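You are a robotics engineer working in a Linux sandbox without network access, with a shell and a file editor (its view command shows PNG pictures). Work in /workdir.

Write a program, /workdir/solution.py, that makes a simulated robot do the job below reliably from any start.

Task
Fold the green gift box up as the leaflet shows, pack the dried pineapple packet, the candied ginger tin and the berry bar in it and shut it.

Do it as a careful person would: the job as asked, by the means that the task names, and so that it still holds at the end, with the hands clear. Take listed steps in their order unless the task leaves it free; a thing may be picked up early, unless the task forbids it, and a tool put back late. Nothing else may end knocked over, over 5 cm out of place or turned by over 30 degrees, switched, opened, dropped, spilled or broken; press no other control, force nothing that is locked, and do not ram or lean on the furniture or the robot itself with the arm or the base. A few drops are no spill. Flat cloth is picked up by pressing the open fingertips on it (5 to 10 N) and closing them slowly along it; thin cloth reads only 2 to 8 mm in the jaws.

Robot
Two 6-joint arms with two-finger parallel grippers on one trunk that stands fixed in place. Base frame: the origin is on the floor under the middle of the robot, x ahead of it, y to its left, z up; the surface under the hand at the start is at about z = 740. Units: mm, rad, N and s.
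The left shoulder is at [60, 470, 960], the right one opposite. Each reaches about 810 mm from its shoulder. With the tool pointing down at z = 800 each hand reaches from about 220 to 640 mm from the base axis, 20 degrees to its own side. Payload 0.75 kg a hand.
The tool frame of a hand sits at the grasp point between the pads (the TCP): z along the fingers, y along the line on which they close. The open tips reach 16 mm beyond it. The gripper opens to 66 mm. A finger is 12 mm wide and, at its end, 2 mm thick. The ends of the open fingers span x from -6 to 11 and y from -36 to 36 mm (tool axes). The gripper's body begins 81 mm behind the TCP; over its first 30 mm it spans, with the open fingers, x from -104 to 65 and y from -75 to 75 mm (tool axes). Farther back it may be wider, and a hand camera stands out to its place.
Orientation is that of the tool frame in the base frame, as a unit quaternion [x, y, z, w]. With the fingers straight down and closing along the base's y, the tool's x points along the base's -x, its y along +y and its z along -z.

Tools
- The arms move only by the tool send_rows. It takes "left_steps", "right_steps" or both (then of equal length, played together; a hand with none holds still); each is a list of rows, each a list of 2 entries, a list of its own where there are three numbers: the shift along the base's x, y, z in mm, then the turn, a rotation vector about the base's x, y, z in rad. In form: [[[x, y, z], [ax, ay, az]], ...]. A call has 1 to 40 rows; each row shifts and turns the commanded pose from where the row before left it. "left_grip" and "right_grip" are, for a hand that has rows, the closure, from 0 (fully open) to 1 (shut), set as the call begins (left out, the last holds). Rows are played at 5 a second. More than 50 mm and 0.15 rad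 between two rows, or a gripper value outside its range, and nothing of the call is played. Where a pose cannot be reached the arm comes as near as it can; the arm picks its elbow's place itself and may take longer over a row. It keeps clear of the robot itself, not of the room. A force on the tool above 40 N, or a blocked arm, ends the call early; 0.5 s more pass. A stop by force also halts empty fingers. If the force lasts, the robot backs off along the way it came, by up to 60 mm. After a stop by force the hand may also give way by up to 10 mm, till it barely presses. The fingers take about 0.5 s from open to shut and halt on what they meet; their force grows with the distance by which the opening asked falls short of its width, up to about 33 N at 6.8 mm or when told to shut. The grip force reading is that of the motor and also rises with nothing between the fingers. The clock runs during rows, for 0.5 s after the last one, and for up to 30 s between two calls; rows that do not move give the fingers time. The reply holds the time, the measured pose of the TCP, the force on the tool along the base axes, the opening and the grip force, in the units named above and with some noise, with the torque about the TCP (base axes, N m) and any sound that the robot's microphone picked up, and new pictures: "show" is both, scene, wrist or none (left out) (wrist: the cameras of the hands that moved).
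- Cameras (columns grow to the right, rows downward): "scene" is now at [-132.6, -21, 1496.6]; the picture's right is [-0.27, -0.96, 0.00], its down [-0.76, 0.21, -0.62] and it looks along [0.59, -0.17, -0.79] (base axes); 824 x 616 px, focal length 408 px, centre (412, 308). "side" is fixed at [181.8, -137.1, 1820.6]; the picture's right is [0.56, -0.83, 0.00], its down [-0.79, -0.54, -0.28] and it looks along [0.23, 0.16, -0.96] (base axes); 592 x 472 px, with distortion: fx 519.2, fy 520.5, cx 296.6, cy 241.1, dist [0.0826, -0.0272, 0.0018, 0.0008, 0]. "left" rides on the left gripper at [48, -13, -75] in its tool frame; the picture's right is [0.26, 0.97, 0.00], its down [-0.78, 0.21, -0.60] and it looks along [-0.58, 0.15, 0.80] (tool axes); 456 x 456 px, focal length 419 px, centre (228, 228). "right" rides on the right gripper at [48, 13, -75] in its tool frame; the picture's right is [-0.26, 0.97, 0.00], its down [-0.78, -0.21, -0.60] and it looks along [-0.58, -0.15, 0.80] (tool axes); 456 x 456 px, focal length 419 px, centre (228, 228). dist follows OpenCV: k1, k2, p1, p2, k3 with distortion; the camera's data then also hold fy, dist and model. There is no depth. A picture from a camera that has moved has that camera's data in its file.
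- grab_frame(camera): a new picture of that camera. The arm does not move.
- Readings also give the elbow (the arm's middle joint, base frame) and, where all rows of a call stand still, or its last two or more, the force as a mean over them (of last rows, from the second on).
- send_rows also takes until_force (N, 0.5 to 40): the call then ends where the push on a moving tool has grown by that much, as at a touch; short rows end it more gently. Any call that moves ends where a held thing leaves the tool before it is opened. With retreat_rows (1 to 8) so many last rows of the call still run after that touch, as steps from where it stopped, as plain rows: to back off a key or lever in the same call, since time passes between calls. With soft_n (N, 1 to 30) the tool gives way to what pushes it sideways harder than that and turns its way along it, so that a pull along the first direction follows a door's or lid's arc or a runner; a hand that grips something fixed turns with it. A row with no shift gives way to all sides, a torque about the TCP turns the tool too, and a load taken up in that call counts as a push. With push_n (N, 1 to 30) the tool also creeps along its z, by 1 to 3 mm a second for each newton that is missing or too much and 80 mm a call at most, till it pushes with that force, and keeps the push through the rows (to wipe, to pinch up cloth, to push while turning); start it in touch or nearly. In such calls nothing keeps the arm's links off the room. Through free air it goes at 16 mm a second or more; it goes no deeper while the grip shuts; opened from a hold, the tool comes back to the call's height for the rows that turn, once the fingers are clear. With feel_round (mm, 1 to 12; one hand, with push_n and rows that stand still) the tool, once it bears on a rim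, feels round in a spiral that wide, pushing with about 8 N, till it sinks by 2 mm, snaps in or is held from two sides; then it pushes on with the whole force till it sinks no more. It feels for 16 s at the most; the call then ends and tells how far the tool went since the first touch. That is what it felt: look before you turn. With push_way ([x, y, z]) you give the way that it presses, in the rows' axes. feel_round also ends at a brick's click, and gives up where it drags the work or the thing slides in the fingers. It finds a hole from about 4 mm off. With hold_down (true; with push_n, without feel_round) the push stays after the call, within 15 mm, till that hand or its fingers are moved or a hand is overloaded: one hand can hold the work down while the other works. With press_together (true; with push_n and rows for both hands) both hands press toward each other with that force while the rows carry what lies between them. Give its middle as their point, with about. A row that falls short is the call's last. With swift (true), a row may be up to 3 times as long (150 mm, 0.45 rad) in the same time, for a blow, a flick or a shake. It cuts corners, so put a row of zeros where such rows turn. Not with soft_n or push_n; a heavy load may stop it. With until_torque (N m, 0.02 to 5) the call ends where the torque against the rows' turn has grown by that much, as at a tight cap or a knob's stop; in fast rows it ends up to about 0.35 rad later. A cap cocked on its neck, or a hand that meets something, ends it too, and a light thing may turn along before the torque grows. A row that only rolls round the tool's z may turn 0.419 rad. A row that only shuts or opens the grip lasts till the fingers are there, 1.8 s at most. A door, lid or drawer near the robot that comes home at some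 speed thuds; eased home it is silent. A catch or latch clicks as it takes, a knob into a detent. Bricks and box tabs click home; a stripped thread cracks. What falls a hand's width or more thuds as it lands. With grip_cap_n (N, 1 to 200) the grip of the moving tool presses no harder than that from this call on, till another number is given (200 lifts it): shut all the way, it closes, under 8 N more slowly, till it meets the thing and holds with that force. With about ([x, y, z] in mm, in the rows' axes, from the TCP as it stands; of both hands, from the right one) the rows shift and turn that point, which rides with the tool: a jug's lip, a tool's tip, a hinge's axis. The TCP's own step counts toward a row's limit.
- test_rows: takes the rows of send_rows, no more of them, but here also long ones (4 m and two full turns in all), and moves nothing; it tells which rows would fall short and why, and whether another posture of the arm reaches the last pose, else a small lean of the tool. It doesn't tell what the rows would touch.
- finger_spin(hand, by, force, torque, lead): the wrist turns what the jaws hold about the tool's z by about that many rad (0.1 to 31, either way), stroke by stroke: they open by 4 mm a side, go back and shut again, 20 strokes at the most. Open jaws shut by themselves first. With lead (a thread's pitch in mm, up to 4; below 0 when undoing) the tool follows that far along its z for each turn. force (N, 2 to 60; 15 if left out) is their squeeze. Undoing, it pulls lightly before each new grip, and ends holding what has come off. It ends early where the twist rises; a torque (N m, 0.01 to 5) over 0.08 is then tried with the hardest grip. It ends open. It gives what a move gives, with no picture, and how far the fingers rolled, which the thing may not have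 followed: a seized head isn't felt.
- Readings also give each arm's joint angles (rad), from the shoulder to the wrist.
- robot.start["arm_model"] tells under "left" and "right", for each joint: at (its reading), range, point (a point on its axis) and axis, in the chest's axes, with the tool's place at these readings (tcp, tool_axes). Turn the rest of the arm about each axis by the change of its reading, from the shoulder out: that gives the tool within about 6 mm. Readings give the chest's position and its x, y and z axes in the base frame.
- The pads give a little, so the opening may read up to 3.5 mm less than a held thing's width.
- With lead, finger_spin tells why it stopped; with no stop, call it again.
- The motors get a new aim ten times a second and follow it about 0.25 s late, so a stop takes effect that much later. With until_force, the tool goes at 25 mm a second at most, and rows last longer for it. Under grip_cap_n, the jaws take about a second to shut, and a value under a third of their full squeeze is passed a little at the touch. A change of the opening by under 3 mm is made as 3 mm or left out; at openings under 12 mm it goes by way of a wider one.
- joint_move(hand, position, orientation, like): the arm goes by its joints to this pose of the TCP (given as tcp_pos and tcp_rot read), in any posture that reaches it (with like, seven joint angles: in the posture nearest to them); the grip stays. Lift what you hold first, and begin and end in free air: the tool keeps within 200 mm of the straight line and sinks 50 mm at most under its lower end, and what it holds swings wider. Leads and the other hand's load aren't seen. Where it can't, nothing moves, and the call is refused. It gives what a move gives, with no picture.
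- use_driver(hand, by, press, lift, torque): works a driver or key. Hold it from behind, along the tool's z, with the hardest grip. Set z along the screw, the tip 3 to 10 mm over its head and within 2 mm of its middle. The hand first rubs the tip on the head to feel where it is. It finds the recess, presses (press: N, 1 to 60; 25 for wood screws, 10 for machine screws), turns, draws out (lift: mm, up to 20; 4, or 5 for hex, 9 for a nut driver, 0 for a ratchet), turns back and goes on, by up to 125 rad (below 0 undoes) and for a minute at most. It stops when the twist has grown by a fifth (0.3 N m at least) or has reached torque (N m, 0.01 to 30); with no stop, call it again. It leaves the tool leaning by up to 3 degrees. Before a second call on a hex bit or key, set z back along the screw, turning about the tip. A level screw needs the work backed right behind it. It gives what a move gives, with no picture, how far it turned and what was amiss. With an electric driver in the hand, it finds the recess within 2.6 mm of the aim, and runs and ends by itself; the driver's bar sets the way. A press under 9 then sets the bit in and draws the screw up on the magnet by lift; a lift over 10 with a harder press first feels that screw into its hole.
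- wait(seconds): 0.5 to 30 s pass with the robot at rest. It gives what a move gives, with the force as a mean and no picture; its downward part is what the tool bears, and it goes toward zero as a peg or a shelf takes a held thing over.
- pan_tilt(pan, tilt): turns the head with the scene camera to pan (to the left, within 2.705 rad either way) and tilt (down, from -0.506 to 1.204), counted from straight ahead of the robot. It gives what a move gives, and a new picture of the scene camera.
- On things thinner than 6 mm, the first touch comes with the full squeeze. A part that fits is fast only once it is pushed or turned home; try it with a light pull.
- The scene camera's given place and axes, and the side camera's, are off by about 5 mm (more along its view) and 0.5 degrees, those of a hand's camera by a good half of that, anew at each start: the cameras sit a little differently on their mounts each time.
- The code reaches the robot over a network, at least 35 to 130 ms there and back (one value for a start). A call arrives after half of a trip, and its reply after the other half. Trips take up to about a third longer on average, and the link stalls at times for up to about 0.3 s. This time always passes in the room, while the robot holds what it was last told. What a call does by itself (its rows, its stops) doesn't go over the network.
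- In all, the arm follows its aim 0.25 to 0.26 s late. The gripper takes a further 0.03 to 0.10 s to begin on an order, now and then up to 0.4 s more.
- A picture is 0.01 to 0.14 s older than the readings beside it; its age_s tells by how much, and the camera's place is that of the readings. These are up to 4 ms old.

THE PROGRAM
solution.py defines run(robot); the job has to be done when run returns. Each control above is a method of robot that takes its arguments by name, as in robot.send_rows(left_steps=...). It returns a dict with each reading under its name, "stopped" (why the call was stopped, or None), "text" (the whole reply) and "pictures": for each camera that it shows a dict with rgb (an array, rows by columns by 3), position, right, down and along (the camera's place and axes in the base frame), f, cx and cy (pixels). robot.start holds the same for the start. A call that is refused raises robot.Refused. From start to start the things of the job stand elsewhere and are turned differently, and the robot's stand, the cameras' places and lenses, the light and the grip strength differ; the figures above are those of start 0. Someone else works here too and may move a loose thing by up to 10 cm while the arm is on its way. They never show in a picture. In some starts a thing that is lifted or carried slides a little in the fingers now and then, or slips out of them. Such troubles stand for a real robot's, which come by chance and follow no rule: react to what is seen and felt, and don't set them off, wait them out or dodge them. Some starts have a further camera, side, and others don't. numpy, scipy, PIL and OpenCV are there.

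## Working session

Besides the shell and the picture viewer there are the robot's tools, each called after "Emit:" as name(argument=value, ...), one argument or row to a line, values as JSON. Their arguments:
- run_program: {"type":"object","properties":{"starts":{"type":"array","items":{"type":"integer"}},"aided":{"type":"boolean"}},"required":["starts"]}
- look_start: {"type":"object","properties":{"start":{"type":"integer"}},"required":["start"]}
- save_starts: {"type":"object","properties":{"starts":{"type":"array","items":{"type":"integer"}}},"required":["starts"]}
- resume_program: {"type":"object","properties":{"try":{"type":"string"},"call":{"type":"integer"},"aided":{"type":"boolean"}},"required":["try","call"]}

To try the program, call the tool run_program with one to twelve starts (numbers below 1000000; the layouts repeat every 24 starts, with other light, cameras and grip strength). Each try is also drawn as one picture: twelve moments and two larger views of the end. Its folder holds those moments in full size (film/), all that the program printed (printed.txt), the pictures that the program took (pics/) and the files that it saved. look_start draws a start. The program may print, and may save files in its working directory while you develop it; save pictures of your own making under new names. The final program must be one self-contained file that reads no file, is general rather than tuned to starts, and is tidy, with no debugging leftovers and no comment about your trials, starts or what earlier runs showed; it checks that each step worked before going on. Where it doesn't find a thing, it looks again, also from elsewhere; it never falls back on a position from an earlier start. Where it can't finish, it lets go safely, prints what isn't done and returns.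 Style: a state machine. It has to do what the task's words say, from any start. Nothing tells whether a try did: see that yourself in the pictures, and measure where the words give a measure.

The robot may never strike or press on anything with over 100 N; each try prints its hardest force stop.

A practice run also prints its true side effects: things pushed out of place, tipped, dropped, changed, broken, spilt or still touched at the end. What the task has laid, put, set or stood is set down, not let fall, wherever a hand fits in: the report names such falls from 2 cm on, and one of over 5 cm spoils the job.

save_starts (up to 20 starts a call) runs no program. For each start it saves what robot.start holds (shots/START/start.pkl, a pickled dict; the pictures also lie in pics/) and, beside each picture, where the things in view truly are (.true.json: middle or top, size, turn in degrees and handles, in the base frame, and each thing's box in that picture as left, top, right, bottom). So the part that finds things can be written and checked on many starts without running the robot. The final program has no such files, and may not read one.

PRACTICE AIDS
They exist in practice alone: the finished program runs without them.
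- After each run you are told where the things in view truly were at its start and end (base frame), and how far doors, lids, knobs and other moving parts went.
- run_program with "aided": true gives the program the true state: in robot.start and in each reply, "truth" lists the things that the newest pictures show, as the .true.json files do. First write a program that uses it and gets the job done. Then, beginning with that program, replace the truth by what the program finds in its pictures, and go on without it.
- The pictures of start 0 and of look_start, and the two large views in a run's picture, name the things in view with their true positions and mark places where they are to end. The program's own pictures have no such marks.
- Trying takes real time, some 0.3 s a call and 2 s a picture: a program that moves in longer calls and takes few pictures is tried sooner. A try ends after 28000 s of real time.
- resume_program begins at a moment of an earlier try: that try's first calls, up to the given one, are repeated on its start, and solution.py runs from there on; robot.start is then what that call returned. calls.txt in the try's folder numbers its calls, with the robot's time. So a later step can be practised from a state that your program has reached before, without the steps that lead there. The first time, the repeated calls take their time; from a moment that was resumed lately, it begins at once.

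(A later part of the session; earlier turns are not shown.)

```bash
cd /workdir && cat src/35_box.py src/40_plan.py src/90_exp.py
```

```text
# ---------------------------------------------------------------- the box as hinged panels

def mirrored(half):
    return np.vstack([half, (np.array(half) * (-1, 1))[::-1]])


def make_panels():
    """For each panel: its parent, a point on its crease, the way from the crease to its free edge, its outline."""
    front = [(0.1, -90.2), (5.9, -92), (9.3, -95.4), (11.2, -101), (83.5, -101), (83.5, -50.6)]
    tuck = [(73.3, 200.7), (73.2, 224.3), (71.4, 231.8), (66.9, 238.4), (60.6, 242.9), (52.9, 245)]
    ear = np.array([(83, 52), (125.1, 52), (130.2, 57.4), (130.2, 83.5), (105.4, 98), (83, 99.6)])
    wing = [(76.5, 101.6), (90.6, 107.1), (100.6, 115.8), (111.2, 130.4), (119.2, 145.2), (119.2, 181.2), (76.5, 196.2)]
    panels = {"floor": (None, (0, 0), (0, 1), mirrored([(85.2, -50.6), (85.2, 50.6)])),
              "front": ("floor", (0, -50.6), (0, -1), mirrored(front)),
              "back": ("floor", (0, 50.6), (0, 1), mirrored([(83.5, 50.6), (83.5, 101.4)])),
              "lid": ("back", (0, 101.4), (0, 1), mirrored([(77, 101.4), (77, 200.7)])),
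              "tuck": ("lid", (0, 200.7), (0, 1), mirrored(tuck))}
    for side, s in (("left", -1), ("right", 1)):
        for name, parent, x, outline in (
                ("front ear", "front", 83, ear * (1, -1)), ("back ear", "back", 83, ear), ("wing", "lid", 76.5, wing),
                ("outer", "floor", 85.2, [(85.2, -52), (135.8, -52), (135.8, 52), (85.2, 52)]),
                ("top", side + " outer", 135.8, [(135.8, -49), (140.9, -48.7), (140.9, 48.7), (135.8, 49)]),
                ("inner", side + " top", 140.9, [(140.9, -48.7), (189, -45.8), (189, 45.8), (140.9, 48.7)])):
            panels[f"{side} {name}"] = (parent, (s * x, 0), (s, 0), np.array(outline) * (s, 1))
    return panels


PANELS = make_panels()
CREASES = [name for name in PANELS if name != "floor"]


def spread_over(outline, step=7.0):
    """Points all over a flat outline."""
    grid = np.mgrid[-200:200:step, -110:250:step].reshape(2, -1).T
    inside = [point for point in grid if cv2.pointPolygonTest(np.float32(outline), tuple(point), False) > 0]
    return np.vstack(inside + [along_polygon(outline, step / 2)[0]])


PANEL_POINTS = {name: spread_over(panel[3]) for name, panel in PANELS.items()}


class Box:
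    """The box's place (x, y, yaw) on the table and the angles of its creases."""

    def __init__(self, place, angles=None):
        self.place = np.array(place, float)
        self.angles = {name: 0.0 for name in PANELS} | (angles or {})

    def bent(self, changes):
        return Box(self.place, self.angles | changes)

    def frame(self, panel="floor"):
        """Turn and shift that take a panel's points from the flat blank to where they are now."""
        parent, crease, outward, _ = PANELS[panel]
        if parent is None:
            return rz(self.place[2]), np.r_[self.place[:2], TABLE + CARD / 2]
        R, p = self.frame(parent)
        fold, pivot = rot(vec(outward[1], -outward[0], 0) * self.angles[panel]), vec(*crease, 0)
        return R @ fold, p + R @ (pivot - fold @ pivot)

    def point(self, x, y, z=0.0, panel="floor"):
        """Base-frame place of a point of a panel; z counts from the middle of the card toward its inner face."""
        R, p = self.frame(panel)
        return p + R @ vec(x, y, z)

    def way(self, x, y, z=0.0, panel="floor"):
        return self.frame(panel)[0] @ vec(x, y, z)

    def local(self, point):
        R, p = self.frame()
        return (point - p) @ R

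    def outline(self, panel):
        R, p = self.frame(panel)
        return p + PANELS[panel][3] @ R[:, :2].T

    def surface(self, panels=PANELS):
        frames = {name: self.frame(name) for name in panels}
        return np.vstack([p + PANEL_POINTS[name] @ R[:, :2].T for name, (R, p) in frames.items()])

    def tool(self, azimuth, elevation, roll=0):
        """Tool axes for a hand that leans toward an azimuth of the box; all in degrees.

        At roll 0 the jaws close level and the side of the hand with the long bracket is uppermost."""
        return rz(self.place[2] + azimuth * DEG) @ ry((270 - elevation) * DEG) @ rz(np.pi + roll * DEG)


# ---------------------------------------------------------------- ways through free air

JOINT_STEP = vec(0.05, 0.05, 0.06, 0.12, 0.1, 0.13)


class Planner(Mover):
    """Takes a hand from place to place without touching the box, the things or the other arm."""

    def __init__(self, robot):
        super().__init__(robot)
        self.box = None
        self.others = np.zeros((0, 3))

    def obstacles(self, name):
        card = [] if self.box is None else [self.box.surface()]
        return np.vstack([self.arms[OTHER[name]].surface(), self.others] + card)

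    def room(self, name, q, gap, points):
        arm = self.arms[name]
        return min(*arm.clearance(q, gap, points), arm.headroom(q), arm.tip(q)[2] - TABLE)

    def parked(self, name):
        return self.arms[name].solve(vec(270, 400 * self.arms[name].side, 1030), DOWN)

    def detours(self, name, q):
        """Joint angles near q, with the hand raised or drawn back."""
        arm = self.arms[name]
        p, R = arm.pose(q)
        home = unit((SHOULDER[name] - p) * (1, 1, 0))
        shifts = [way * length for way in (UP, -R[:, 2], unit(UP + home)) for length in (35, 80, 140, 210)]
        return [q] + [near for near in (arm.solve(p + shift, R) for shift in shifts) if near is not None]

    def travel(self, name, target, gap=None, **options):
        """Swing to the joint angles by the shortest of some ways that keep clear of everything."""
        arm, points = self.arms[name], self.obstacles(name)
        widest = max(arm.gap, gap or 0)
        ends = [(arm.tip(q), self.room(name, q, widest, points)) for q in (arm.goal, target)]
        known = {}

        def free(a, b):
            key = a.tobytes(), b.tobytes()
            if key not in known:
                count = 1 + int(2.5 * max(abs(b - a) / JOINT_STEP))
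                steps = (a + (b - a) * t for t in np.random.default_rng(0).permutation(np.linspace(0, 1, count + 1)))
                known[key] = all(self.room(name, q, widest, points) > min(
                    [20] + [room - 2 + 0.1 * np.linalg.norm(arm.tip(q) - tip) for tip, room in ends]) for q in steps)
            return known[key]

        ways = [[arm.goal, a] + middle + [b, target] for a in self.detours(name, arm.goal)
                for b in self.detours(name, target) for middle in ([], [self.parked(name)])]
        for way in sorted(ways, key=lambda way: np.linalg.norm(np.diff(way, axis=0) / JOINT_STEP, axis=1).sum()):
            if all(free(way[k], way[k + 1]) for k in [0, -2] + list(range(1, len(way) - 2))):
                goals = [a + (b - a) * t for a, b in zip(way, way[1:])
                         for t in np.linspace(0, 1, 1 + int(np.ceil(max(abs(b - a) / JOINT_STEP))))[1:]]
                return self.play({name: goals + [target]}, None if gap is None else {name: gap}, **options)
        raise Failed(f"the {name} hand finds no free way to {np.round(arm.tip(target))}")

    def reach(self, name, tip, R, gap=None, **options):
        q = self.arms[name].solve(*at_tip(tip, R))
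        if q is None:
            raise Failed(f"the {name} hand does not reach {np.round(tip)}")
        self.travel(name, q, gap, **options)

    def trace_tips(self, name, tips, R=None, **options):
        """Move the finger ends along straight lines, the hand turned as given or as it is."""
        R = self.arms[name].pose(self.arms[name].goal)[1] if R is None else R
        self.go(name, *[at_tip(tip, R) for tip in tips], **options)


# ---- experiment helpers
TRUE={'front wall':'front','back wall':'back','lid':'lid','tuck flap':'tuck'}
SHORT={'front':'F','back':'B','lid':'Lid','tuck':'Tk'}
for s_ in HANDS:
    for a_,b_,c_ in (('front ear','front ear','FE'),('back ear','back ear','BE'),('outer wall','outer','O'),('wall top','top','T'),('inner wall','inner','I'),('lid wing','wing','W')):
        TRUE[s_+' '+a_]=s_+' '+b_;SHORT[s_+' '+b_]=s_[0]+c_
def truth_text(r):
    out=[]
    for t in r.get('truth',[]):
        n=t['name']
        if n=='green gift box': out.append('~%d,%d,%d/%d/%d'%(*t['centre'],t['yaw'],t['tilt']))
        elif n.startswith('green') and 'now' in t and abs(t['now'])>1.5: out.append('%s=%.0f'%(SHORT[TRUE[n[15:]]],t['now']))
    return ' '.join(sorted(out))
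class Spy:
    def __init__(s,robot): s.robot=robot; s.start=robot.start; s.Refused=robot.Refused; s.n=0; s.last=robot.start; s.keys=set(robot.start)|{'left_mean force','right_mean force'}; s.true={}
    def __getattr__(s,name):
        f=getattr(s.robot,name)
        def call(**k):
            r=f(**k); s.last=r; s.n+=1
            for t in r.get('truth',[]): s.true[t['name']]=t
            for line in r['text'].split('\n'):
                if line.split(':')[0] not in s.keys and 'joints allow' not in line and name!='grab_frame': trace('   TEXT',s.n,line[:200])
            return r
        return call
class Lab(Planner):
    def __init__(s,robot):
        _OUT[0]=open('out.txt','w'); super().__init__(Spy(robot)); s.k=0; s.log=[]; s.shots=[]; s.gauge=None; s.watch=True
    def play(s,goals,gaps=None,*a,**k):
        if s.watch and s.box is not None:
            for h,g in goals.items():
                o=s.arms[OTHER[h]];A=s.arms[h];gap=(gaps or {}).get(h,A.gap)
                w={'hands':min(min(A.clearance(q,gap,o.surface())) for q in g),'fixed':min(A.headroom(q) for q in g),'box':min(A.clearance(q,gap,s.box.surface())[0] for q in g[::2])}
                w={n:round(x) for n,x in w.items() if x<12}
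                if w: trace('   NEAR',s.robot.n+1,h,w)
        super().play(goals,gaps,*a,**k)
    def note(s,r):
        super().note(r)
        s.log.append({h:(a.command.copy(),a.q.copy(),a.force.copy(),np.array(r[h+'_torque']),a.load.copy(),a.goal.copy()) for h,a in s.arms.items()});return r
    def park(s,name):
        a=s.arms[name]; p,R=a.pose()
        if p[2]<930: s.go(name,(vec(p[0],p[1],930)-30*R[:,2]*vec(1,1,0),R))
        s.play({name:s.swing(name,a.solve(vec(270,400*a.side,1030),DOWN))})
    def head(s,x,y):
        s.note(s.robot.pan_tilt(pan=float(np.arctan2(y,x+150)),tilt=float(np.arctan2(750,np.hypot(x+140,y)))))
        return s.reply['pictures']['scene']
    def calib(s,name,place):
        a=s.arms[name];rng=np.random.default_rng(3);pics=[];at,axes=a.camera_in_tool()
        for yaw,lean in ((-1.1,0.0),(-.6,.6),(0,0.1),(.5,.6),(1.1,0.1),(.7,.4),(0,.7),(-.6,.2)):
            for _ in range(300):
                R=rot(np.r_[rng.normal(0,.15,2)+vec(-lean*a.side,0),0])@rz(yaw+rng.normal(0,.1))@DOWN
                tg=np.r_[to_table(rng.uniform(-1,1,2)*(90,50),place),TABLE]
                p=tg-(R@axes)[:,2]*rng.uniform(240,400)-R@at;q=a.solve(p,R,.1)
                if q is not None and p[2]>860 and 240<p[0]<520 and (R@axes)[2,2]<-.6: break
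            else: continue
            s.play({name:s.swing(name,q)},{name:OPEN},rest=2,show='wrist');pics.append(s.reply['pictures'][name])
        return calibrate(a,pics,place)
    def true_place(s):
        t=s.robot.true['green gift box'];return vec(t['centre'][0],t['centre'][1],t['yaw']*DEG)
    def setup(s):
        for h in HANDS: s.park(h); s.synchronise(h)
        place=find_blank(View(s.head(400,-100)));trace('place',place,truth_text(s.reply));s.gauge=place-s.true_place()
        for h in HANDS: s.calib(h,place); s.park(h)
        s.box=Box(place)
    def cheat(s):
        for c in ('scene','side'): s.robot.grab_frame(camera=c)
        s.box=Box(s.true_place()+s.gauge,{TRUE[n[15:]]:t['now']*DEG for n,t in s.robot.true.items() if n.startswith('green') and 'now' in t})
        trace('CHEAT',s.box.place[:2],round(s.box.place[2]/DEG),' '.join('%s=%.0f'%(SHORT[n],s.box.angles[n]/DEG) for n in CREASES if abs(s.box.angles[n])>1.5*DEG))
        return s.box
    def B(s,p): return np.round(s.box.local(p)+(0,0,CARD/2),1)
    def st(s,name,tag=''):
        a=s.arms[name];trace(tag,name[0],s.B(a.tip(a.goal)),'is',s.B(a.tip()),'F',np.round(rz(-s.box.place[2])@a.force),'n',s.robot.n,truth_text(s.reply))
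    def snap(s,tag,cams=('scene','side')):
        for c in cams:
            r=s.robot.grab_frame(camera=c);p=r['pictures'][c];im=p['rgb'][...,::-1]
            s.shots.append(dict(tag=tag,cam=c,pic=p,truth=r.get('truth'),true=dict(s.robot.true),q={h:a.q.copy() for h,a in s.arms.items()},gap={h:a.gap for h,a in s.arms.items()},place=s.box.place.copy(),gauge=s.gauge))
            if c in('scene','side'):
                u,v=np.int32(View(p).project(s.box.point(0,30,30)));im=cv2.copyMakeBorder(im,200,200,200,200,0)[v+200-114:v+200+114,u+200-114:u+200+114];im=cv2.resize(im,None,fx=2,fy=2,interpolation=cv2.INTER_CUBIC)
            im=cv2.convertScaleAbs(im,alpha=1.35);cv2.imwrite('s%02d_%s.png'%(s.k,tag),im);s.k+=1
    def keep(s,tag):
        pickle.dump(dict(arms={h:dict(a.__dict__) for h,a in s.arms.items()},place=s.box.place,angles=s.box.angles,n=s.robot.n,gauge=s.gauge,true=s.robot.true),open('state_%s.pkl'%tag,'wb'));trace('KEEP',tag,'call',s.robot.n)
    def load(s,run,tag):
        d=pickle.load(open('/workdir/runs/%s/state_%s.pkl'%(run,tag),'rb'));s.box=Box(d['place'],d.get('angles'));s.robot.n=d['n'];s.robot.true=d.get('true',{})
        s.gauge=d.get('gauge',d['place']-vec(368,4,-112*DEG))
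        for h in HANDS: s.arms[h].__dict__.update({'strained':d['arms'][h]['goal']}|d['arms'][h])
def run(robot):
    if 'left' not in robot.start.get('pictures',{}) or 'right' not in robot.start['pictures']:
        st=pickle.load(open('/workdir/shots/12/start.pkl','rb'));robot.start.update({k:v for k,v in st.items() if k not in robot.start or k=='pictures'})
    s=Work(robot)
    try: exp(s)
    except Exception:
        import traceback; e=sys.exc_info();trace('FAIL',repr(e[1])[:200],[(f.name,f.lineno) for f in traceback.extract_tb(e[2])][1:])
        try: s.snap('fail')
        except Exception: pass
    pickle.dump(dict(shots=s.shots,log=s.log,arms={h:dict(a.__dict__) for h,a in s.arms.items()}),open('shots.pkl','wb'))
```

```bash
cd /workdir && cat src/95_work.py
```

```text
L,R_='left','right'
ZERO=np.zeros(3)
class Work(Lab):
    def lowest(s,R,gap):
        f=FINGER_SURFACE[:4]+(0,gap/2,0)-TIP
        return -(np.vstack([f,f*(1,-1,1)])@R.T)[:,2].min()
    def stroke(s,name,steps,gap=None,counter=0,**k):
        """steps: (tip, R, load)"""
        a=s.arms[name];G=[a.solve(*at_tip(t,R)) for t,R,_ in steps]
        if any(q is None for q in G) or abs(np.diff([a.goal]+G,axis=0)).max()>1: raise Failed('out of reach %s'%[q is not None for q in G])
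        goals,loads={name:G},{name:[l for _,_,l in steps]}
        if counter:
            o=s.arms[OTHER[name]];goals[o.name]=[o.goal]*len(G);loads[o.name]=[o.load*UP-counter*l*(1,1,0) for _,_,l in steps]
        s.play(goals,None if gap is None else {name:gap},loads=loads,**k)
    def now(s,name):
        a=s.arms[name];return a.tip(a.goal),a.pose(a.goal)[1]
    def hold(s,name,point,R,force=12):
        tip=point+UP*(s.lowest(R,0)+CARD/2)
        s.reach(name,tip+UP*22,R,0)
        s.stroke(name,[(tip+UP*h,R,-UP*f*force) for h,f in ((12,0),(5,0),(2,0),(0,0),(0,.3),(0,.6),(0,1))])
    def release(s,name,up=22):
        tip,R=s.now(name);load=s.arms[name].load*(1,1,0)
        s.stroke(name,[(tip,R,load),(tip+UP*up/2,R,load),(tip+UP*up,R,ZERO)])
    def leaning(s,name,tip,el,roll=0):
        d=SHOULDER[name]-tip
        return Box((0,0,0)).tool(np.arctan2(d[1],d[0])/DEG,el,roll)
    def drag(s,place,points,force=15,step=4):
        b=s.box;turn=wrap(place[2]-b.place[2]);n=1+int(max(np.linalg.norm(Box(place).point(*p)-b.point(*p)) for p in points.values())/step)
        boxes=[Box(np.r_[b.place[:2]+(place[:2]-b.place[:2])*t,b.place[2]+turn*t]) for t in np.linspace(0,1,n+1)]
        G={}
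        for h,pt in points.items():
            for el in (88,75,60,50):
                R=s.leaning(h,b.point(*pt),el);up=UP*(s.lowest(R,0)+CARD/2)
                G[h]=[s.arms[h].solve(*at_tip(x.point(*pt)+up,R)) for x in boxes]
                if all(q is not None for q in G[h]): break
            s.hold(h,b.point(*pt),R,8)
        for h,pt in points.items(): s.arms[h].load=s.arms[h].load+0.3*force*unit(boxes[-1].point(*pt)-b.point(*pt))
        s.play(G,rest=2,push_n=force,push_way=[0,0,-1])
        for h in points: s.release(h,35);s.synchronise(h)
    def scoop(s,name,panel,x,y,R,P=7,N=3,lift=2.5,passes=(32,80),gap=20,counter=.5):
        a=s.arms[name];b=s.box.bent({n:0 for n in [panel]});out=PANELS[panel][2];inward=-b.way(*out,0,panel)
        side=R[:,1]*np.sign(R[:,1]@inward)*gap/2;edge=b.point(x,y,0,panel)
        foot=np.r_[(edge+side-3*inward)[:2],TABLE+s.lowest(R,gap)];r=(edge-b.point(*PANELS[panel][1],0,panel))@-inward
        soft=unit(np.cross(UP,foot-SHOULDER[name]));soft=soft*np.sign(soft@inward)
        def say(t): trace('  ',t,'finger',s.B(a.tip()-side),'F',np.round(rz(-b.place[2])@a.force),truth_text(s.reply))
        s.reach(name,foot+UP*22,R,gap)
        for upto in passes:
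            s.trace_tips(name,[foot+UP*12,foot+UP*4]);s.settle(name)
            s.stroke(name,[(foot+UP*2,R,ZERO),(foot,R,ZERO),(foot,R,-UP*N)],rest=1);say('down')
            s.stroke(name,[(foot,R,-N*UP+soft*P*t) for t in np.linspace(0,1,6)[1:]],counter=counter);say('load')
            s.stroke(name,[(foot,R,soft*P)],counter=counter,pace=1.5,rest=0);say('ease');steps=[]
            for t in np.r_[8:min(upto,40)+1:8]*DEG:
                along,normal=inward*np.cos(t)-UP*np.sin(t),inward*np.sin(t)+UP*np.cos(t)
                steps.append((foot+(r+3)*inward-r*along,R,(soft*P+along-inward)*np.interp(t/DEG,(24,40),(1,.6))+normal*lift))
            top,_,load=steps[-1]
            if upto>40:
                run=r*np.cos(40*DEG)-(top[2]-TABLE)/np.tan(upto*DEG)
                steps+=[(top+inward*run*t,R,load*(1-t)+inward*t) for t in np.linspace(0,1,6)[1:]]
            s.stroke(name,steps,counter=counter);say('lift');top=steps[-1][0]
            back=np.r_[(foot-inward*3)[:2],top[2]]
            s.stroke(name,[(top,R,ZERO),((top+back)/2,R,ZERO),(back,R,ZERO)],counter=counter);say('off')
    def sweep(s,name,panel,x,y,R,face,upto=155,d=12,dwell=6,behind=2.5,F=2,end=4):
        """x,y: a point on the flap's free edge; face: the flap angle at which it lies along the finger's side"""
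        b=s.box;t0=b.angles[panel]/DEG;out=PANELS[panel][2];bend=lambda t:b.bent({panel:t*DEG})
        def at(t,off=0):
            c,f=bend(t),bend(max(t,face))
            return c.point(x,y,0,panel)-d*f.way(*out,0,panel)-(behind+off)*f.way(0,0,1,panel)
        push=lambda t:bend(max(t,face-30)).way(0,0,1,panel)
        first=at(t0,5);first[2]=max(first[2],TABLE+8)
        s.reach(name,first,R,0);o=s.arms[OTHER[name]];trace('  holder clear',np.min([o.clearance(o.goal,0,(lambda p:p[p[:,2]>745])(bend(t).surface())) for t in range(40,upto,15)],0))
        s.stroke(name,[(at(t0),R,ZERO)]+[(at(t),R,np.interp(t,(upto-20,upto),(F,end))*push(t)) for t in np.linspace(t0,upto,int((upto-t0)/9)+2)]);s.st(name,'  swept')
        if dwell: s.note(s.robot.wait(seconds=dwell));s.st(name,'  dwelt')
        s.stroke(name,[(at(t,3),R,ZERO) for t in np.linspace(upto,upto*.5,7)[1:]]+[(at(upto*.5,14),R,ZERO)])
    def twist(s,name,panel,x,y,axis,upto=152,depth=12,down=3,dwell=6,lever=1,flip=None):
        b=s.box;a=s.arms[name];t0=b.angles[panel]/DEG;ts=np.linspace(t0,upto,int((upto-t0)/7)+2)
        up=b.bent({PANELS[panel][0]:90*DEG}) if 'ear' in panel else b
        pose=lambda t,f:s.pinch_pose(up.bent({panel:t*DEG}),panel,x,y,axis,depth,f)
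        for f in ([flip] if flip else (1,-1)):
            Q=[a.solve(*at_tip(*pose(t,f))) for t in ts]
            if all(q is not None for q in Q) and abs(np.diff(Q,axis=0)).max()<1: break
        else: raise Failed('no twist')
        s.pinch(name,panel,x,y,axis,depth,f)
        s.stroke(name,[(*pose(t,f),-down*UP) for t in np.r_[t0,ts]]);s.st(name,'  twisted')
        if dwell: s.note(s.robot.wait(seconds=dwell))
        s.stroke(name,[(*pose(t,f),-down*UP) for t in np.linspace(upto,upto*.62,8)[1:]]+[(*pose(upto*.62,f),ZERO)]);s.st(name,'  back')
        s.grip(name,20);tip,R=s.now(name);s.trace_tips(name,[tip-R[:,2]*(depth+22)])
    def pinch_pose(s,b,panel,x,y,axis,depth=14,flip=1):
        """tip and R for a pinch on a panel; axis: finger direction in the panel's plane"""
        R=tool_frame(b.way(*axis,0,panel),flip*b.way(0,0,1,panel))
        return b.point(x,y,0,panel)+R[:,2]*depth,R
    def best_flip(s,name,b,panel,x,y,axis,depth=14):
        a=s.arms[name];pts=s.obstacles(name);out=[]
        for f in (1,-1):
            q=a.solve(*at_tip(*s.pinch_pose(b,panel,x,y,axis,depth,f)))
            out.append(-99 if q is None else min(a.clearance(q,20,pts)[0],a.headroom(q),40)-3*abs(q[5]))
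        return (1,-1)[int(np.argmax(out))]
    def pinch(s,name,panel,x,y,axis,depth=14,flip=None,gap=24):
        b=s.box;flip=flip or s.best_flip(name,b,panel,x,y,axis,depth)
        tip,R=s.pinch_pose(b,panel,x,y,axis,depth,flip)
        s.reach(name,tip-R[:,2]*(depth+12),R,gap);s.trace_tips(name,[tip],step=8);s.settle(name);s.grip(name,0)
        trace('  pinch',panel,'flip',flip,'gap',s.arms[name].gap,truth_text(s.reply));return flip
    def tilted(s,b,t,**ang):
        """the box with its floor raised by t about the front crease"""
        c=b.bent({k:v*DEG for k,v in ang.items()});f0=c.frame;piv=b.point(0,-50.6);T=rot(b.way(1,0)*t*DEG)
        class X:
            def way(_,*a): return T@c.way(*a)
            def point(_,*a): return piv+T@(c.point(*a)-piv)
        return X()
    def unpinch(s,name,back=34,gap=20):
        s.grip(name,gap);tip,R=s.now(name);s.trace_tips(name,[tip-R[:,2]*back])
    def shift(s,name,place,x=35):
        b=s.box;f=s.pinch(name,'front',x,-101,(0,1),16);turn=wrap(place[2]-b.place[2])
        n=2+int(max(np.linalg.norm(place[:2]-b.place[:2])/8,abs(turn)/.06))
        s.stroke(name,[(*s.pinch_pose(Box(np.r_[b.place[:2]+(place[:2]-b.place[:2])*t,b.place[2]+turn*t],b.angles),'front',x,-101,(0,1),16,f),ZERO) for t in np.linspace(0,1,n)])
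        s.settle(name);s.unpinch(name)
    def roll_onto(s,h,upto=50,depth=20,dwell=3):
        b=s.box;g=-s.arms[h].side;axis=(g*np.tan(15*DEG),1);piv=b.point(g*85.2,0)
        f=s.pinch(h,'front',g*35,-101,axis,depth);tip,R=s.pinch_pose(b,'front',g*35,-101,axis,depth,f)
        def at(t,load):
            T=rot(b.way(0,g)*t*DEG);return piv+T@(tip-piv),T@R,-UP*load
        s.stroke(h,[at(t,2) for t in np.linspace(0,upto,10)]);s.st(h,'  rolled');s.note(s.robot.wait(seconds=dwell))
        s.stroke(h,[at(t,2) for t in np.linspace(upto,0,10)]+[(*s.pinch_pose(b.bent({'front':t*DEG}),'front',g*35,-101,axis,depth,f),-3*UP) for t in (89,91,93)]);s.st(h,'  down');s.unpinch(h)
    def side_pose(s,h,x,z,lam,gap):
        b=s.box;g=-s.arms[h].side;R=rot(b.way(1,0)*np.interp(lam,(7,25),(20,4))*DEG)@b.tool(90-90*g,90-lam,90*g);y=R[:,1]*np.sign(R[:,1]@b.way(g,0))
        return b.point(g*x,0,z)+y*gap/2,R
    def side_over(s,h,gap=32):
        b=s.box;g=-s.arms[h].side;a0=b.angles[h+' outer']/DEG;P=lambda *a:s.side_pose(h,*a,gap);inward=b.way(-g,0)
        def A(a,off=0): return P(85.2+104*np.cos(a*DEG)+off,max(20,104*np.sin(a*DEG)-np.interp(a,(20,90),(12,27))),np.interp(a,(20,90),(32,25)))
        s.reach(h,*A(a0,8),gap)
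        s.stroke(h,[(*A(a),inward*1.5) for a in np.linspace(a0,90,10)]);s.st(h,'  up');steps=[]
        for phi in range(15,91,15):
            c=b.bent({h+' outer':90*DEG,h+' top':phi/2*DEG,h+' inner':phi/2*DEG});p=b.local(c.point(g*162,0,-1,h+' inner'))
            steps.append((*P(abs(p[0]),p[2],25),3*c.way(0,0,1,h+' inner')))
        s.stroke(h,steps);s.st(h,'  over')
        s.stroke(h,[(*P(np.interp(t,(0,1),(59,56)),52-24*t,25-18*t),-3*UP) for t in np.linspace(0,1,6)]);s.st(h,'  down')
    def brace(s,h,force=4):
        b=s.box;g=-s.arms[h].side;panel=h+' back ear';axis=(-.17*g,-1)
        f=s.pinch(h,panel,118*g,90,axis,14)
        s.stroke(h,[(*s.pinch_pose(b.bent({'back':t*DEG,panel:90*DEG}),panel,118*g,90,axis,14,f),-force*UP) for t in (86,91,91)]);s.st(h,'  brace')
    def squeeze(s,h,steps,F=2):
        for gap,z,lam in steps:
            for _ in range(3):
                try: s.stroke(h,[(*s.side_pose(h,86.5-max(gap,7),z,lam,max(gap,7)),-F*UP)],gap,rest=2);break
                except Stopped: pass
            s.st(h,'  gap %.1f'%s.arms[h].gap)
    def lean_back(s,h,ts,force=4):
        b=s.box;g=-s.arms[h].side;panel=h+' back ear';axis=(.15*g,-1);f=np.sign(s.now(h)[1][:,1]@b.way(0,0,1,panel))
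        s.stroke(h,[(*s.pinch_pose(b.bent({'back':t*DEG,panel:90*DEG}),panel,108*g,96,axis,16,f),-force*UP) for t in ts]);s.st(h,'  back wall')
    def side(s,h,first):
        o=OTHER[h];g=-s.arms[h].side;s.travel(o,s.parked(o));s.roll_onto(h);b=s.cheat();s.travel(h,s.parked(h))
        if first: s.pinch(o,o+' back ear',-108*g,96,(-.15*g,-1),16,-g);s.lean_back(o,(81,81),4)
        else:
            tip,R=s.side_pose(o,82.6-10,30,0,20);s.reach(o,tip-R[:,2]*35,R,24);s.trace_tips(o,[tip]);s.settle(o);s.grip(o,0);s.stroke(o,[(tip,R,-UP*4)]);s.st(o,'  holds %.1f'%s.arms[o].gap)
        s.side_over(h);s.keep(h+'over')
        if first: s.squeeze(h,((25,24,4),(18,23,3),(12,23,3),(8,23,3)));s.lean_back(o,(86,91,91))
        else:
            s.unpinch(o,50,24);s.travel(o,s.parked(o));s.squeeze(h,((25,22,0),(18,20,-6),(12,20,-6),(8,21,-6),(8,22,0)))
        s.grip(h,0,rest=6,grip_cap_n=11);s.st(h,'grip %.1f %.1f'%(s.arms[h].gap,s.reply[h+'_finger_force']))
        s.stroke(h,[(*s.side_pose(h,79.5,z,3*first,7),-F*UP) for z,F in ((22,6),(21,12),(18,14),(15,14),(12,14))],rest=3);s.st(h,'slide %.1f'%s.arms[h].gap)
        s.grip(h,24,grip_cap_n=200);s.st(h,'open');tip,R=s.now(h);s.trace_tips(h,[tip-R[:,2]*60])
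        if first: s.unpinch(o,50);s.travel(o,s.parked(o))
        b=s.cheat();R=rot(b.way(1,0)*10*DEG)@b.tool(90-90*g,90,0);tip=b.point(g*82,0,51.5);s.reach(h,tip+UP*15,R,0);s.settle(h)
        s.stroke(h,[(tip,R,-UP*F) for F in (0,4,8,12,14)],rest=3);s.st(h,'press');s.release(h)
    def wall_pose(s,h,lean=20):
        b=s.box;g=-s.arms[h].side;return b.point(g*82.6,-5,30),rot(b.way(1,0)*lean*DEG)@b.tool(90-90*g,90,90*g)
    def hold_wall(s,h,lean=20):
        tip,R=s.wall_pose(h,lean);s.reach(h,tip-R[:,2]*38,R,24);s.trace_tips(h,[tip]);s.settle(h);s.grip(h,0);s.stroke(h,[(tip,R,-UP*4)]);s.st(h,'  holds %.1f'%s.arms[h].gap)
    def wing_pose(s,h,lid,wing,pitch,f,d=30,y=163):
        """pitch: angle of the fingers in the wing's plane; 0 = toward the wing's crease, 90 = toward the lid's crease"""
        g=-s.arms[h].side;c=s.box.bent({'lid':lid*DEG,h+' wing':wing*DEG})
        return s.pinch_pose(c,h+' wing',g*(76.5+d),y,(-g*np.cos(pitch*DEG),-np.sin(pitch*DEG)),0,f)
```

```bash
cd /workdir && cat src/30_flat.py && cat off.py t2.py && cat solution.py | tail -20
```

```text
# ---------------------------------------------------------------- the flat blank

CARD = 1.5
# Right half of the blank's outline. Box frame: origin under the middle of the floor, y toward the lid.
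HALF_OUTLINE = np.array([
    (0, -90.2), (3.9, -91.1), (5.9, -92), (9.3, -95.4), (11.2, -101), (83.5, -101), (84.8, -99.5), (105.4, -98),
    (130.3, -83.6), (130.2, -57.4), (125.1, -52), (135.4, -51.9), (136.7, -48.9), (189, -45.8), (189, 45.8),
    (136.7, 48.9), (135.4, 51.9), (125.1, 52), (130.2, 57.4), (130.2, 83.5), (105.4, 97.9), (84.8, 99.5),
    (77.1, 101.8), (90.6, 107.1), (100.6, 115.8), (111.2, 130.4), (119.2, 145.2), (119.2, 181.2), (78.5, 195.5),
    (77.1, 199.9), (73.4, 201.1), (73.2, 224.3), (71.4, 231.8), (66.9, 238.4), (60.6, 242.9), (52.9, 245), (0, 245)])
OUTLINE = np.vstack([HALF_OUTLINE, (HALF_OUTLINE * (-1, 1))[-2:0:-1]])


def along_polygon(corners, step):
    """Evenly spread points on a counter-clockwise polygon, and the outward normals there."""
    points, normals = [], []
    for a, b in zip(corners, np.roll(corners, -1, axis=0)):
        n = max(1, int(np.linalg.norm(b - a) / step))
        points.append(a + np.outer((np.arange(n) + 0.5) / n, b - a))
        normals.append(np.tile(unit((b[1] - a[1], a[0] - b[0])), (n, 1)))
    return np.vstack(points), np.vstack(normals)


RIM, RIM_NORMALS = along_polygon(OUTLINE, 0.5)
RIM_TREE = cKDTree(RIM)


class View:
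    """A picture with the pose of the camera that took it."""

    def __init__(self, picture, pose=None):
        self.picture = picture
        self.at, self.axes = pose or picture_pose(picture)
        self.f, self.centre = picture["f"], vec(picture["cx"], picture["cy"]) - 0.5
        self.image = cv2.GaussianBlur(picture["rgb"].astype(np.float32), (0, 0), 0.8)
        red, green = self.image[..., 0], self.image[..., 1]
        self.greenness = (green - red) / (green + red + 20)

    def project(self, points):
        local = (np.asarray(points, float) - self.at) @ self.axes
        return local[..., :2] / np.maximum(local[..., 2:], 1) * self.f + self.centre

    def rays(self, pixels):
        return np.column_stack([(pixels - self.centre) / self.f, np.ones(len(pixels))])

    def on_level(self, pixels, z, pose=None):
        """Where the pixels' rays meet the level z, and their depths there."""
        at, axes = pose or (self.at, self.axes)
        rays = self.rays(pixels) @ axes.T
        depth = (z - at[2]) / np.minimum(rays[:, 2], -1e-3)
        return at[:2] + rays[:, :2] * depth[:, None], depth

    def from_above(self, image, corner, size, scale, z):
        """The image on the level z, as a map whose rows run along y and whose columns run along x."""
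        x, y = np.meshgrid(corner[0] + scale * np.arange(size[0]), corner[1] + scale * np.arange(size[1]))
        pixels = self.project(np.dstack([x, y, np.full(x.shape, z)])).astype(np.float32)
        return cv2.remap(image, pixels[..., 0], pixels[..., 1], cv2.INTER_LINEAR)

    def card_mask(self):
        mask = (self.greenness > 0.08) & (self.image[..., 1] > 1.12 * self.image[..., 2])
        return cv2.morphologyEx(mask.astype(np.uint8), cv2.MORPH_OPEN, np.ones((3, 3)))

    def wood_mask(self):
        mask = (self.greenness < -0.04) & (self.image[..., 0] > 1.3 * self.image[..., 2]) & (self.image[..., 0] > 55)
        return cv2.morphologyEx(mask.astype(np.uint8), cv2.MORPH_OPEN, np.ones((3, 3)))

    def card_border(self):
        """Sub-pixel points where green card meets the wooden table."""
        contours = [c[:, 0] for c in cv2.findContours(self.card_mask(), cv2.RETR_EXTERNAL, cv2.CHAIN_APPROX_NONE)[0]
                    if len(c) > 60]
        if not contours:
            return np.zeros((0, 2))
        u, v = np.vstack(contours).T
        height, width = self.greenness.shape
        keep = cv2.dilate(self.wood_mask(), np.ones((9, 9)))[v, u] > 0
        keep &= (u > 3) & (v > 3) & (u < width - 4) & (v < height - 4)
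        u, v = u[keep], v[keep]
        normals = -np.column_stack([cv2.Sobel(self.greenness, -1, 1, 0, ksize=5)[v, u],
                                    cv2.Sobel(self.greenness, -1, 0, 1, ksize=5)[v, u]])
        normals /= np.linalg.norm(normals, axis=1, keepdims=True) + 1e-9
        pixels, shifts = np.column_stack([u, v]), np.arange(-4, 4.01, 0.25)
        profile = sample(self.image[..., 1] - self.image[..., 0], pixels[:, None] + normals[:, None] * shifts[:, None])
        profile, good = profile - (profile[:, :1] + profile[:, -1:]) / 2, (profile[:, 0] > 5) & (profile[:, -1] < -5)
        k, i = np.argmax(profile < 0, axis=1).clip(1), np.arange(len(pixels))
        shift = shifts[k - 1] + 0.25 * profile[i, k - 1] / (profile[i, k - 1] - profile[i, k] + 1e-9)
        return (pixels + normals * shift.clip(-4, 4)[:, None])[good]


def sample(image, pixels):
    return map_coordinates(image, [pixels[..., 1], pixels[..., 0]], order=1, mode="nearest")


def to_local(points, place):
    """Table points in the frame that a place (x, y, yaw) sets."""
    return (points - place[:2]) @ rz(place[2])[:2, :2]


def to_table(points, place):
    return np.asarray(points) @ rz(place[2])[:2, :2].T + place[:2]


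def fit_outline(seen, start, prior, scales):
    """Match border points to the blank's outline. seen(x) gives them in the box frame, with their pixel weights."""
    x = np.array(start, float)
    for scale in scales:
        near = RIM_TREE.query(seen(x)[0])[1]

        def misses(y):
            points, weight = seen(y)
            return np.r_[((points - RIM[near]) * RIM_NORMALS[near]).sum(1) * weight, prior(y) * min(scale, 1)]

        x = least_squares(misses, x, loss="cauchy", f_scale=scale, max_nfev=6, x_scale="jac").x
    points, weight = seen(x)
    return x, RIM_TREE.query(points)[0] * weight


def find_blank(view):
    """Place (x, y, yaw) of the flat blank in a scene picture, or None."""
    corner, size, scale = vec(0, -750), (200, 310), 4.0
    card, wood = (view.from_above(mask.astype(np.float32), corner, size, scale, TABLE)
                  for mask in (view.card_mask(), view.wood_mask()))
    evidence, best = cv2.copyMakeBorder(card - wood, 70, 70, 70, 70, cv2.BORDER_CONSTANT), (0, None)
    for yaw in np.arange(0, 360, 3) * DEG:
        shape = np.zeros((141, 141), np.float32)
        cv2.fillPoly(shape, [np.int32(np.round(to_table(OUTLINE, vec(0, 0, yaw)) / scale + 70))], 1)
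        _, score, _, where = cv2.minMaxLoc(cv2.matchTemplate(evidence, shape / shape.sum(), cv2.TM_CCORR))
        if score > best[0]:
            best = score, np.r_[corner + scale * np.array(where), yaw]
    if best[0] < 0.55:
        return None
    points, depth = view.on_level(view.card_border(), TABLE + CARD)
    near = RIM_TREE.query(to_local(points, best[1]))[0] < 20
    if near.sum() < 150:
        return None
    place, misses = fit_outline(lambda x: (to_local(points[near], x), view.f / depth[near]), best[1],
                                lambda x: x[:0], (4, 3, 2, 1, 1))
    return np.r_[place[:2], wrap(place[2])] if np.mean(misses < 2.5) > 0.7 else None


def shifted(pose, x):
    """A camera pose moved by x[:3] and turned by x[3:]."""
    return pose[0] + x[:3], rot(x[3:]) @ pose[1]


def locate_camera(view, border, place, size):
    """True camera pose from the blank's border, and the border points that agree with it."""
    def seen(x):
        points, depth = view.on_level(border, TABLE + CARD, shifted((view.at, view.axes), x))
        return to_local(points, place), view.f / depth.clip(100)

    x, misses = fit_outline(seen, np.zeros(6), lambda x: x / size, (50, 30, 20, 15, 10, 7, 5, 3, 2, 1, 1))
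    return shifted((view.at, view.axes), x), misses < 1.5


def finger_edges(arm, image, gap):
    """Points on the fingers' silhouettes in a brightness image: for each, its finger, its edge and its pixel."""
    f, centre = image["f"], vec(image["cx"], image["cy"]) - 0.5
    at, axes = arm.camera_in_tool()
    found = []
    for side in (-1, 1):
        local = (finger_corners(gap, side) - at) @ axes
        pixels = local[:, :2] / local[:, 2:] * f + centre
        hull = ConvexHull(pixels).vertices
        for a, b in zip(hull, np.roll(hull, -1)):
            length = np.linalg.norm(pixels[b] - pixels[a])
            if min(a, b) > 3 or length < 20:
                continue
            way = (pixels[b] - pixels[a]) / length
            normal = vec(way[1], -way[0])
            along = np.arange(7, length - 7, 2.0) if max(a, b) < 4 else np.arange(12, 130, 4.0)
            line = pixels[a] + np.outer(along, way) if a < 4 else pixels[b] - np.outer(along, way)
            line = line[(line.min(1) > 12) & (line.max(1) < 2 * centre[0] - 12)]
            found.append((side, a, b, line, normal))
    return found


def finger_points(arm, views, gap):
    """Silhouette points of the open fingers, from pictures with changing backgrounds."""
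    brightness = np.mean([view.image[..., 1] for view in views], axis=0)
    change = cv2.GaussianBlur(np.log(brightness + 10), (0, 0), 0.5)
    found = []
    edges = finger_edges(arm, views[0].picture, gap)
    for side in (-1, 1):
        own = [edge for edge in edges if edge[0] == side]
        line = np.vstack([edge[3] for edge in own])
        normal = np.vstack([np.tile(edge[4], (len(edge[3]), 1)) for edge in own])
        grid = np.mgrid[-30:31, -30:31].reshape(2, -1).T[:, None]
        step = sample(change, line + 3 * normal + grid) - sample(change, line - 3 * normal + grid)
        offset = grid[np.argmax(np.minimum(step, 0.5).mean(1))]
        shifts = np.arange(-6, 6.01, 0.25)
        for _, a, b, line, normal in own:
            slope = np.gradient(sample(brightness, (line + offset)[:, None] + np.outer(shifts, normal)), axis=1)
            weight = np.maximum(slope - 0.5 * slope.max(1, keepdims=True), 0) + 1e-9
            found.append((side, a, b, line + offset + np.outer(weight @ shifts / weight.sum(1), normal)))
    return found


def finger_misses(arm, error, points, view, gap):
    at, axes = arm.camera_in_tool(error)
    misses = []
    for side, a, b, pixels in points:
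        local = (finger_corners(gap, side)[[a, b]] - at) @ axes
        ends = local[:, :2] / local[:, 2:] * view.f + view.centre
        way = unit(ends[1] - ends[0])
        misses.append((pixels - ends[0]) @ vec(way[1], -way[0]))
    return np.concatenate(misses)


def calibrate(arm, pictures, place):
    """Fit an arm's errors to pictures of the flat blank and of its own fingers. Tells whether they agree."""
    views = [View(picture, arm.camera(picture)) for picture in pictures]
    fingers = finger_points(arm, views, arm.gap)
    shots = []
    for view in views:
        border = view.card_border()
        border = border[::max(1, len(border) // 250)]
        if len(border) < 80:
            continue
        pose, good = locate_camera(view, border, place, np.r_[[12] * 3, [4 * DEG] * 3])
        if good.mean() > 0.7:
            border = border[good][::2]
            near = RIM_TREE.query(to_local(view.on_level(border, TABLE + CARD, pose)[0], place))[1]
            shots.append((view, border, near))
    if len(shots) < 5:
        return False

    def misses(x):
        error, out = x * arm.ERROR_SIZE, []
        for view, border, near in shots:
            points, depth = view.on_level(border, TABLE + CARD, arm.camera(view.picture, error))
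            out.append(((to_local(points, place) - RIM[near]) * RIM_NORMALS[near]).sum(1) * view.f / depth)
        return np.r_[np.concatenate(out), finger_misses(arm, error, fingers, views[0], arm.gap), x]

    x = least_squares(misses, arm.error / arm.ERROR_SIZE, loss="soft_l1", f_scale=3, max_nfev=12).x
    fit = least_squares(misses, x, loss="cauchy", max_nfev=12)
    arm.error = fit.x * arm.ERROR_SIZE
    trace("calib", arm.name, len(shots), np.median(abs(fit.fun)), np.mean(abs(fit.fun) < 1.5), np.median(abs(finger_misses(arm, arm.error, fingers, views[0], arm.gap))), fit.x)
    return np.mean(abs(fit.fun) < 1.5) > 0.85

# offline: nominal arms + box at the work pose
import pickle,sys
import os;src=''.join(open('/workdir/src/'+f).read() for f in sorted(os.listdir('/workdir/src')));exec(src)
class Fake:
    start=pickle.load(open('/workdir/shots/12/start.pkl','rb'))
def world(cx=385,cy=-80,yaw=-90,**ang):
    s=Planner(Fake);s.box=Box(vec(cx,cy,yaw*DEG),{k.replace('_',' '):v*DEG for k,v in ang.items()})
    for h in HANDS: s.arms[h].goal=s.parked(h)
    return s
def put(s,h,tip,R,gap=0):
    a=s.arms[h];q=a.solve(*at_tip(tip,R))
    if q is None: return 'X'
    a.goal=q;a.gap=gap;o=s.arms[OTHER[h]]
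    return 'hands %d box %d/%d fixed %d'%(min(a.clearance(q,gap,o.surface())),*a.clearance(q,gap,s.box.surface()),a.headroom(q)),np.round(q,1)
import itertools
def rate(s,h,poses,boxes=None,other=True):
    """min clearance over key poses (tip,R,gap): other hand, box body, fixed; and the least elbow bend / wrist bend"""
    a=s.arms[h];o=s.arms[OTHER[h]].surface();out=[]
    for k,(tip,R,gap) in enumerate(poses):
        q=a.solve(*at_tip(tip,R))
        if q is None: return None
        b=(boxes[k] if boxes else s.box).surface()
        out.append((min(a.clearance(q,gap,o)),a.clearance(q,gap,b)[0],a.headroom(q),q[2]*57,q[4]*57))
    return np.min(out,0)
def hold_at(s,h,x,y,az,el,roll,boxes=None):
    R=s.box.tool(az,el,roll);tip=s.box.point(x,y,2);a=s.arms[h];q=a.solve(*at_tip(tip,R))
    if q is None: return None
    a.goal=q;a.gap=0;far=[n for n in PANELS if n!='floor']
    c=np.min([a.clearance(q,0,(lambda p:p[p[:,2]>744])(np.vstack([b.surface(far),[[0,0,2000]]]))) for b in boxes or [s.box]],0)
    return np.r_[c,a.headroom(q),q[2]*57,q[4]*57]
exec(open('off.py').read())
def W(cx,cy,**k):
    s=world(cx,cy,**(dict(front=90,back=90,lid=-84,right_wing=64,left_front_ear=90,left_back_ear=90,right_front_ear=90,right_back_ear=90,left_outer=90,left_top=90,left_inner=90,right_outer=90,right_top=90,right_inner=90)|k));s.__class__=Work;return s
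def seq(s,h,f,keys,**k):
    return rate(s,h,[(*s.wing_pose(h,l,w,p,f,**k),0) for l,w,p in keys],[s.box.bent({'lid':l*DEG,h+' wing':w*DEG}) for l,w,p in keys])
if __name__=='__main__':
  for cx,cy in ((380,-10),(350,0)):
    s=W(cx,cy);print(cx,cy,put(s,'left',*s.wall_pose('left')))
    for f in (1,-1):
        print(' crank',f,seq(s,'right',f,[(-84,64,0)]),seq(s,'right',f,[(-84,90,0),(-45,90,25),(0,90,70),(15,90,80)]),'twist',[seq(s,'right',f,[(l,w,p) for w in (90,120,150)]) for l,p in ((0,90),(10,80),(15,90))])
    s=W(cx,cy,lid=0,right_wing=88);print(put(s,'right',*s.wall_pose('right')))
    for f in (1,-1): print(' left',f,[seq(s,'left',f,[(l,w,p) for w in (0,40,90,120,150)],d=28,y=172) for l,p in ((0,90),(10,80),(15,90),(-15,80))])
    s=W(cx,cy,lid=0,right_wing=88,left_wing=88)
    for h,g in (('right',1),('left',-1)):
      put(s,OTHER[h],*s.wall_pose(OTHER[h]))
      for f in (1,-1):
        keys=[(0,0),(-30,40),(-60,75),(-80,100),(-60,70),(-20,55)];B=[s.box.bent({'lid':l*DEG,'tuck':t*DEG}) for l,t in keys]
        print(' tuck',h,f,[rate(s,h,[(*s.pinch_pose(c,'tuck',g*30,245,(-g*a,-1),16,f),0) for c in B],B) for a in (0,.3,.6)])
    def side(s,h,first):
        o=OTHER[h];g=-s.arms[h].side;s.travel(o,s.parked(o));s.roll_onto(h);b=s.cheat();s.travel(h,s.parked(h))
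        if first: s.pinch(o,o+' back ear',-108*g,96,(-.15*g,-1),16,-g);s.lean_back(o,(81,81),4)
        else:
            tip,R=s.side_pose(o,82.6-10,30,0,20);s.reach(o,tip-R[:,2]*35,R,24);s.trace_tips(o,[tip]);s.settle(o);s.grip(o,0);s.stroke(o,[(tip,R,-UP*4)]);s.st(o,'  holds %.1f'%s.arms[o].gap)
        s.side_over(h);s.keep(h+'over')
        if first: s.squeeze(h,((25,24,4),(18,23,3),(12,23,3),(8,23,3)));s.lean_back(o,(86,91,91))
        else:
            s.unpinch(o,50,24);s.travel(o,s.parked(o));s.squeeze(h,((25,22,0),(18,20,-6),(12,20,-6),(8,21,-6),(8,22,0)))
        s.grip(h,0,rest=6,grip_cap_n=11);s.st(h,'grip %.1f %.1f'%(s.arms[h].gap,s.reply[h+'_finger_force']))
        s.stroke(h,[(*s.side_pose(h,79.5,z,3*first,7),-F*UP) for z,F in ((22,6),(21,12),(18,14),(15,14),(12,14))],rest=3);s.st(h,'slide %.1f'%s.arms[h].gap)
        s.grip(h,24,grip_cap_n=200);s.st(h,'open');tip,R=s.now(h);s.trace_tips(h,[tip-R[:,2]*60])
        if first: s.unpinch(o,50);s.travel(o,s.parked(o))
        b=s.cheat();R=rot(b.way(1,0)*10*DEG)@b.tool(90-90*g,90,0);tip=b.point(g*82,0,51.5);s.reach(h,tip+UP*15,R,0);s.settle(h)
        s.stroke(h,[(tip,R,-UP*F) for F in (0,4,8,12,14)],rest=3);s.st(h,'press');s.release(h)
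def exp(s):
    s.load('048_start12','ears');b=s.box;s.shift(R_,vec(378,-15,-90*DEG));s.cheat()
    s.side(R_,True);s.cheat();s.keep('right');s.side(L,False)
    for h in HANDS: s.travel(h,s.parked(h))
    s.cheat();s.snap('a');s.keep('tray')
```

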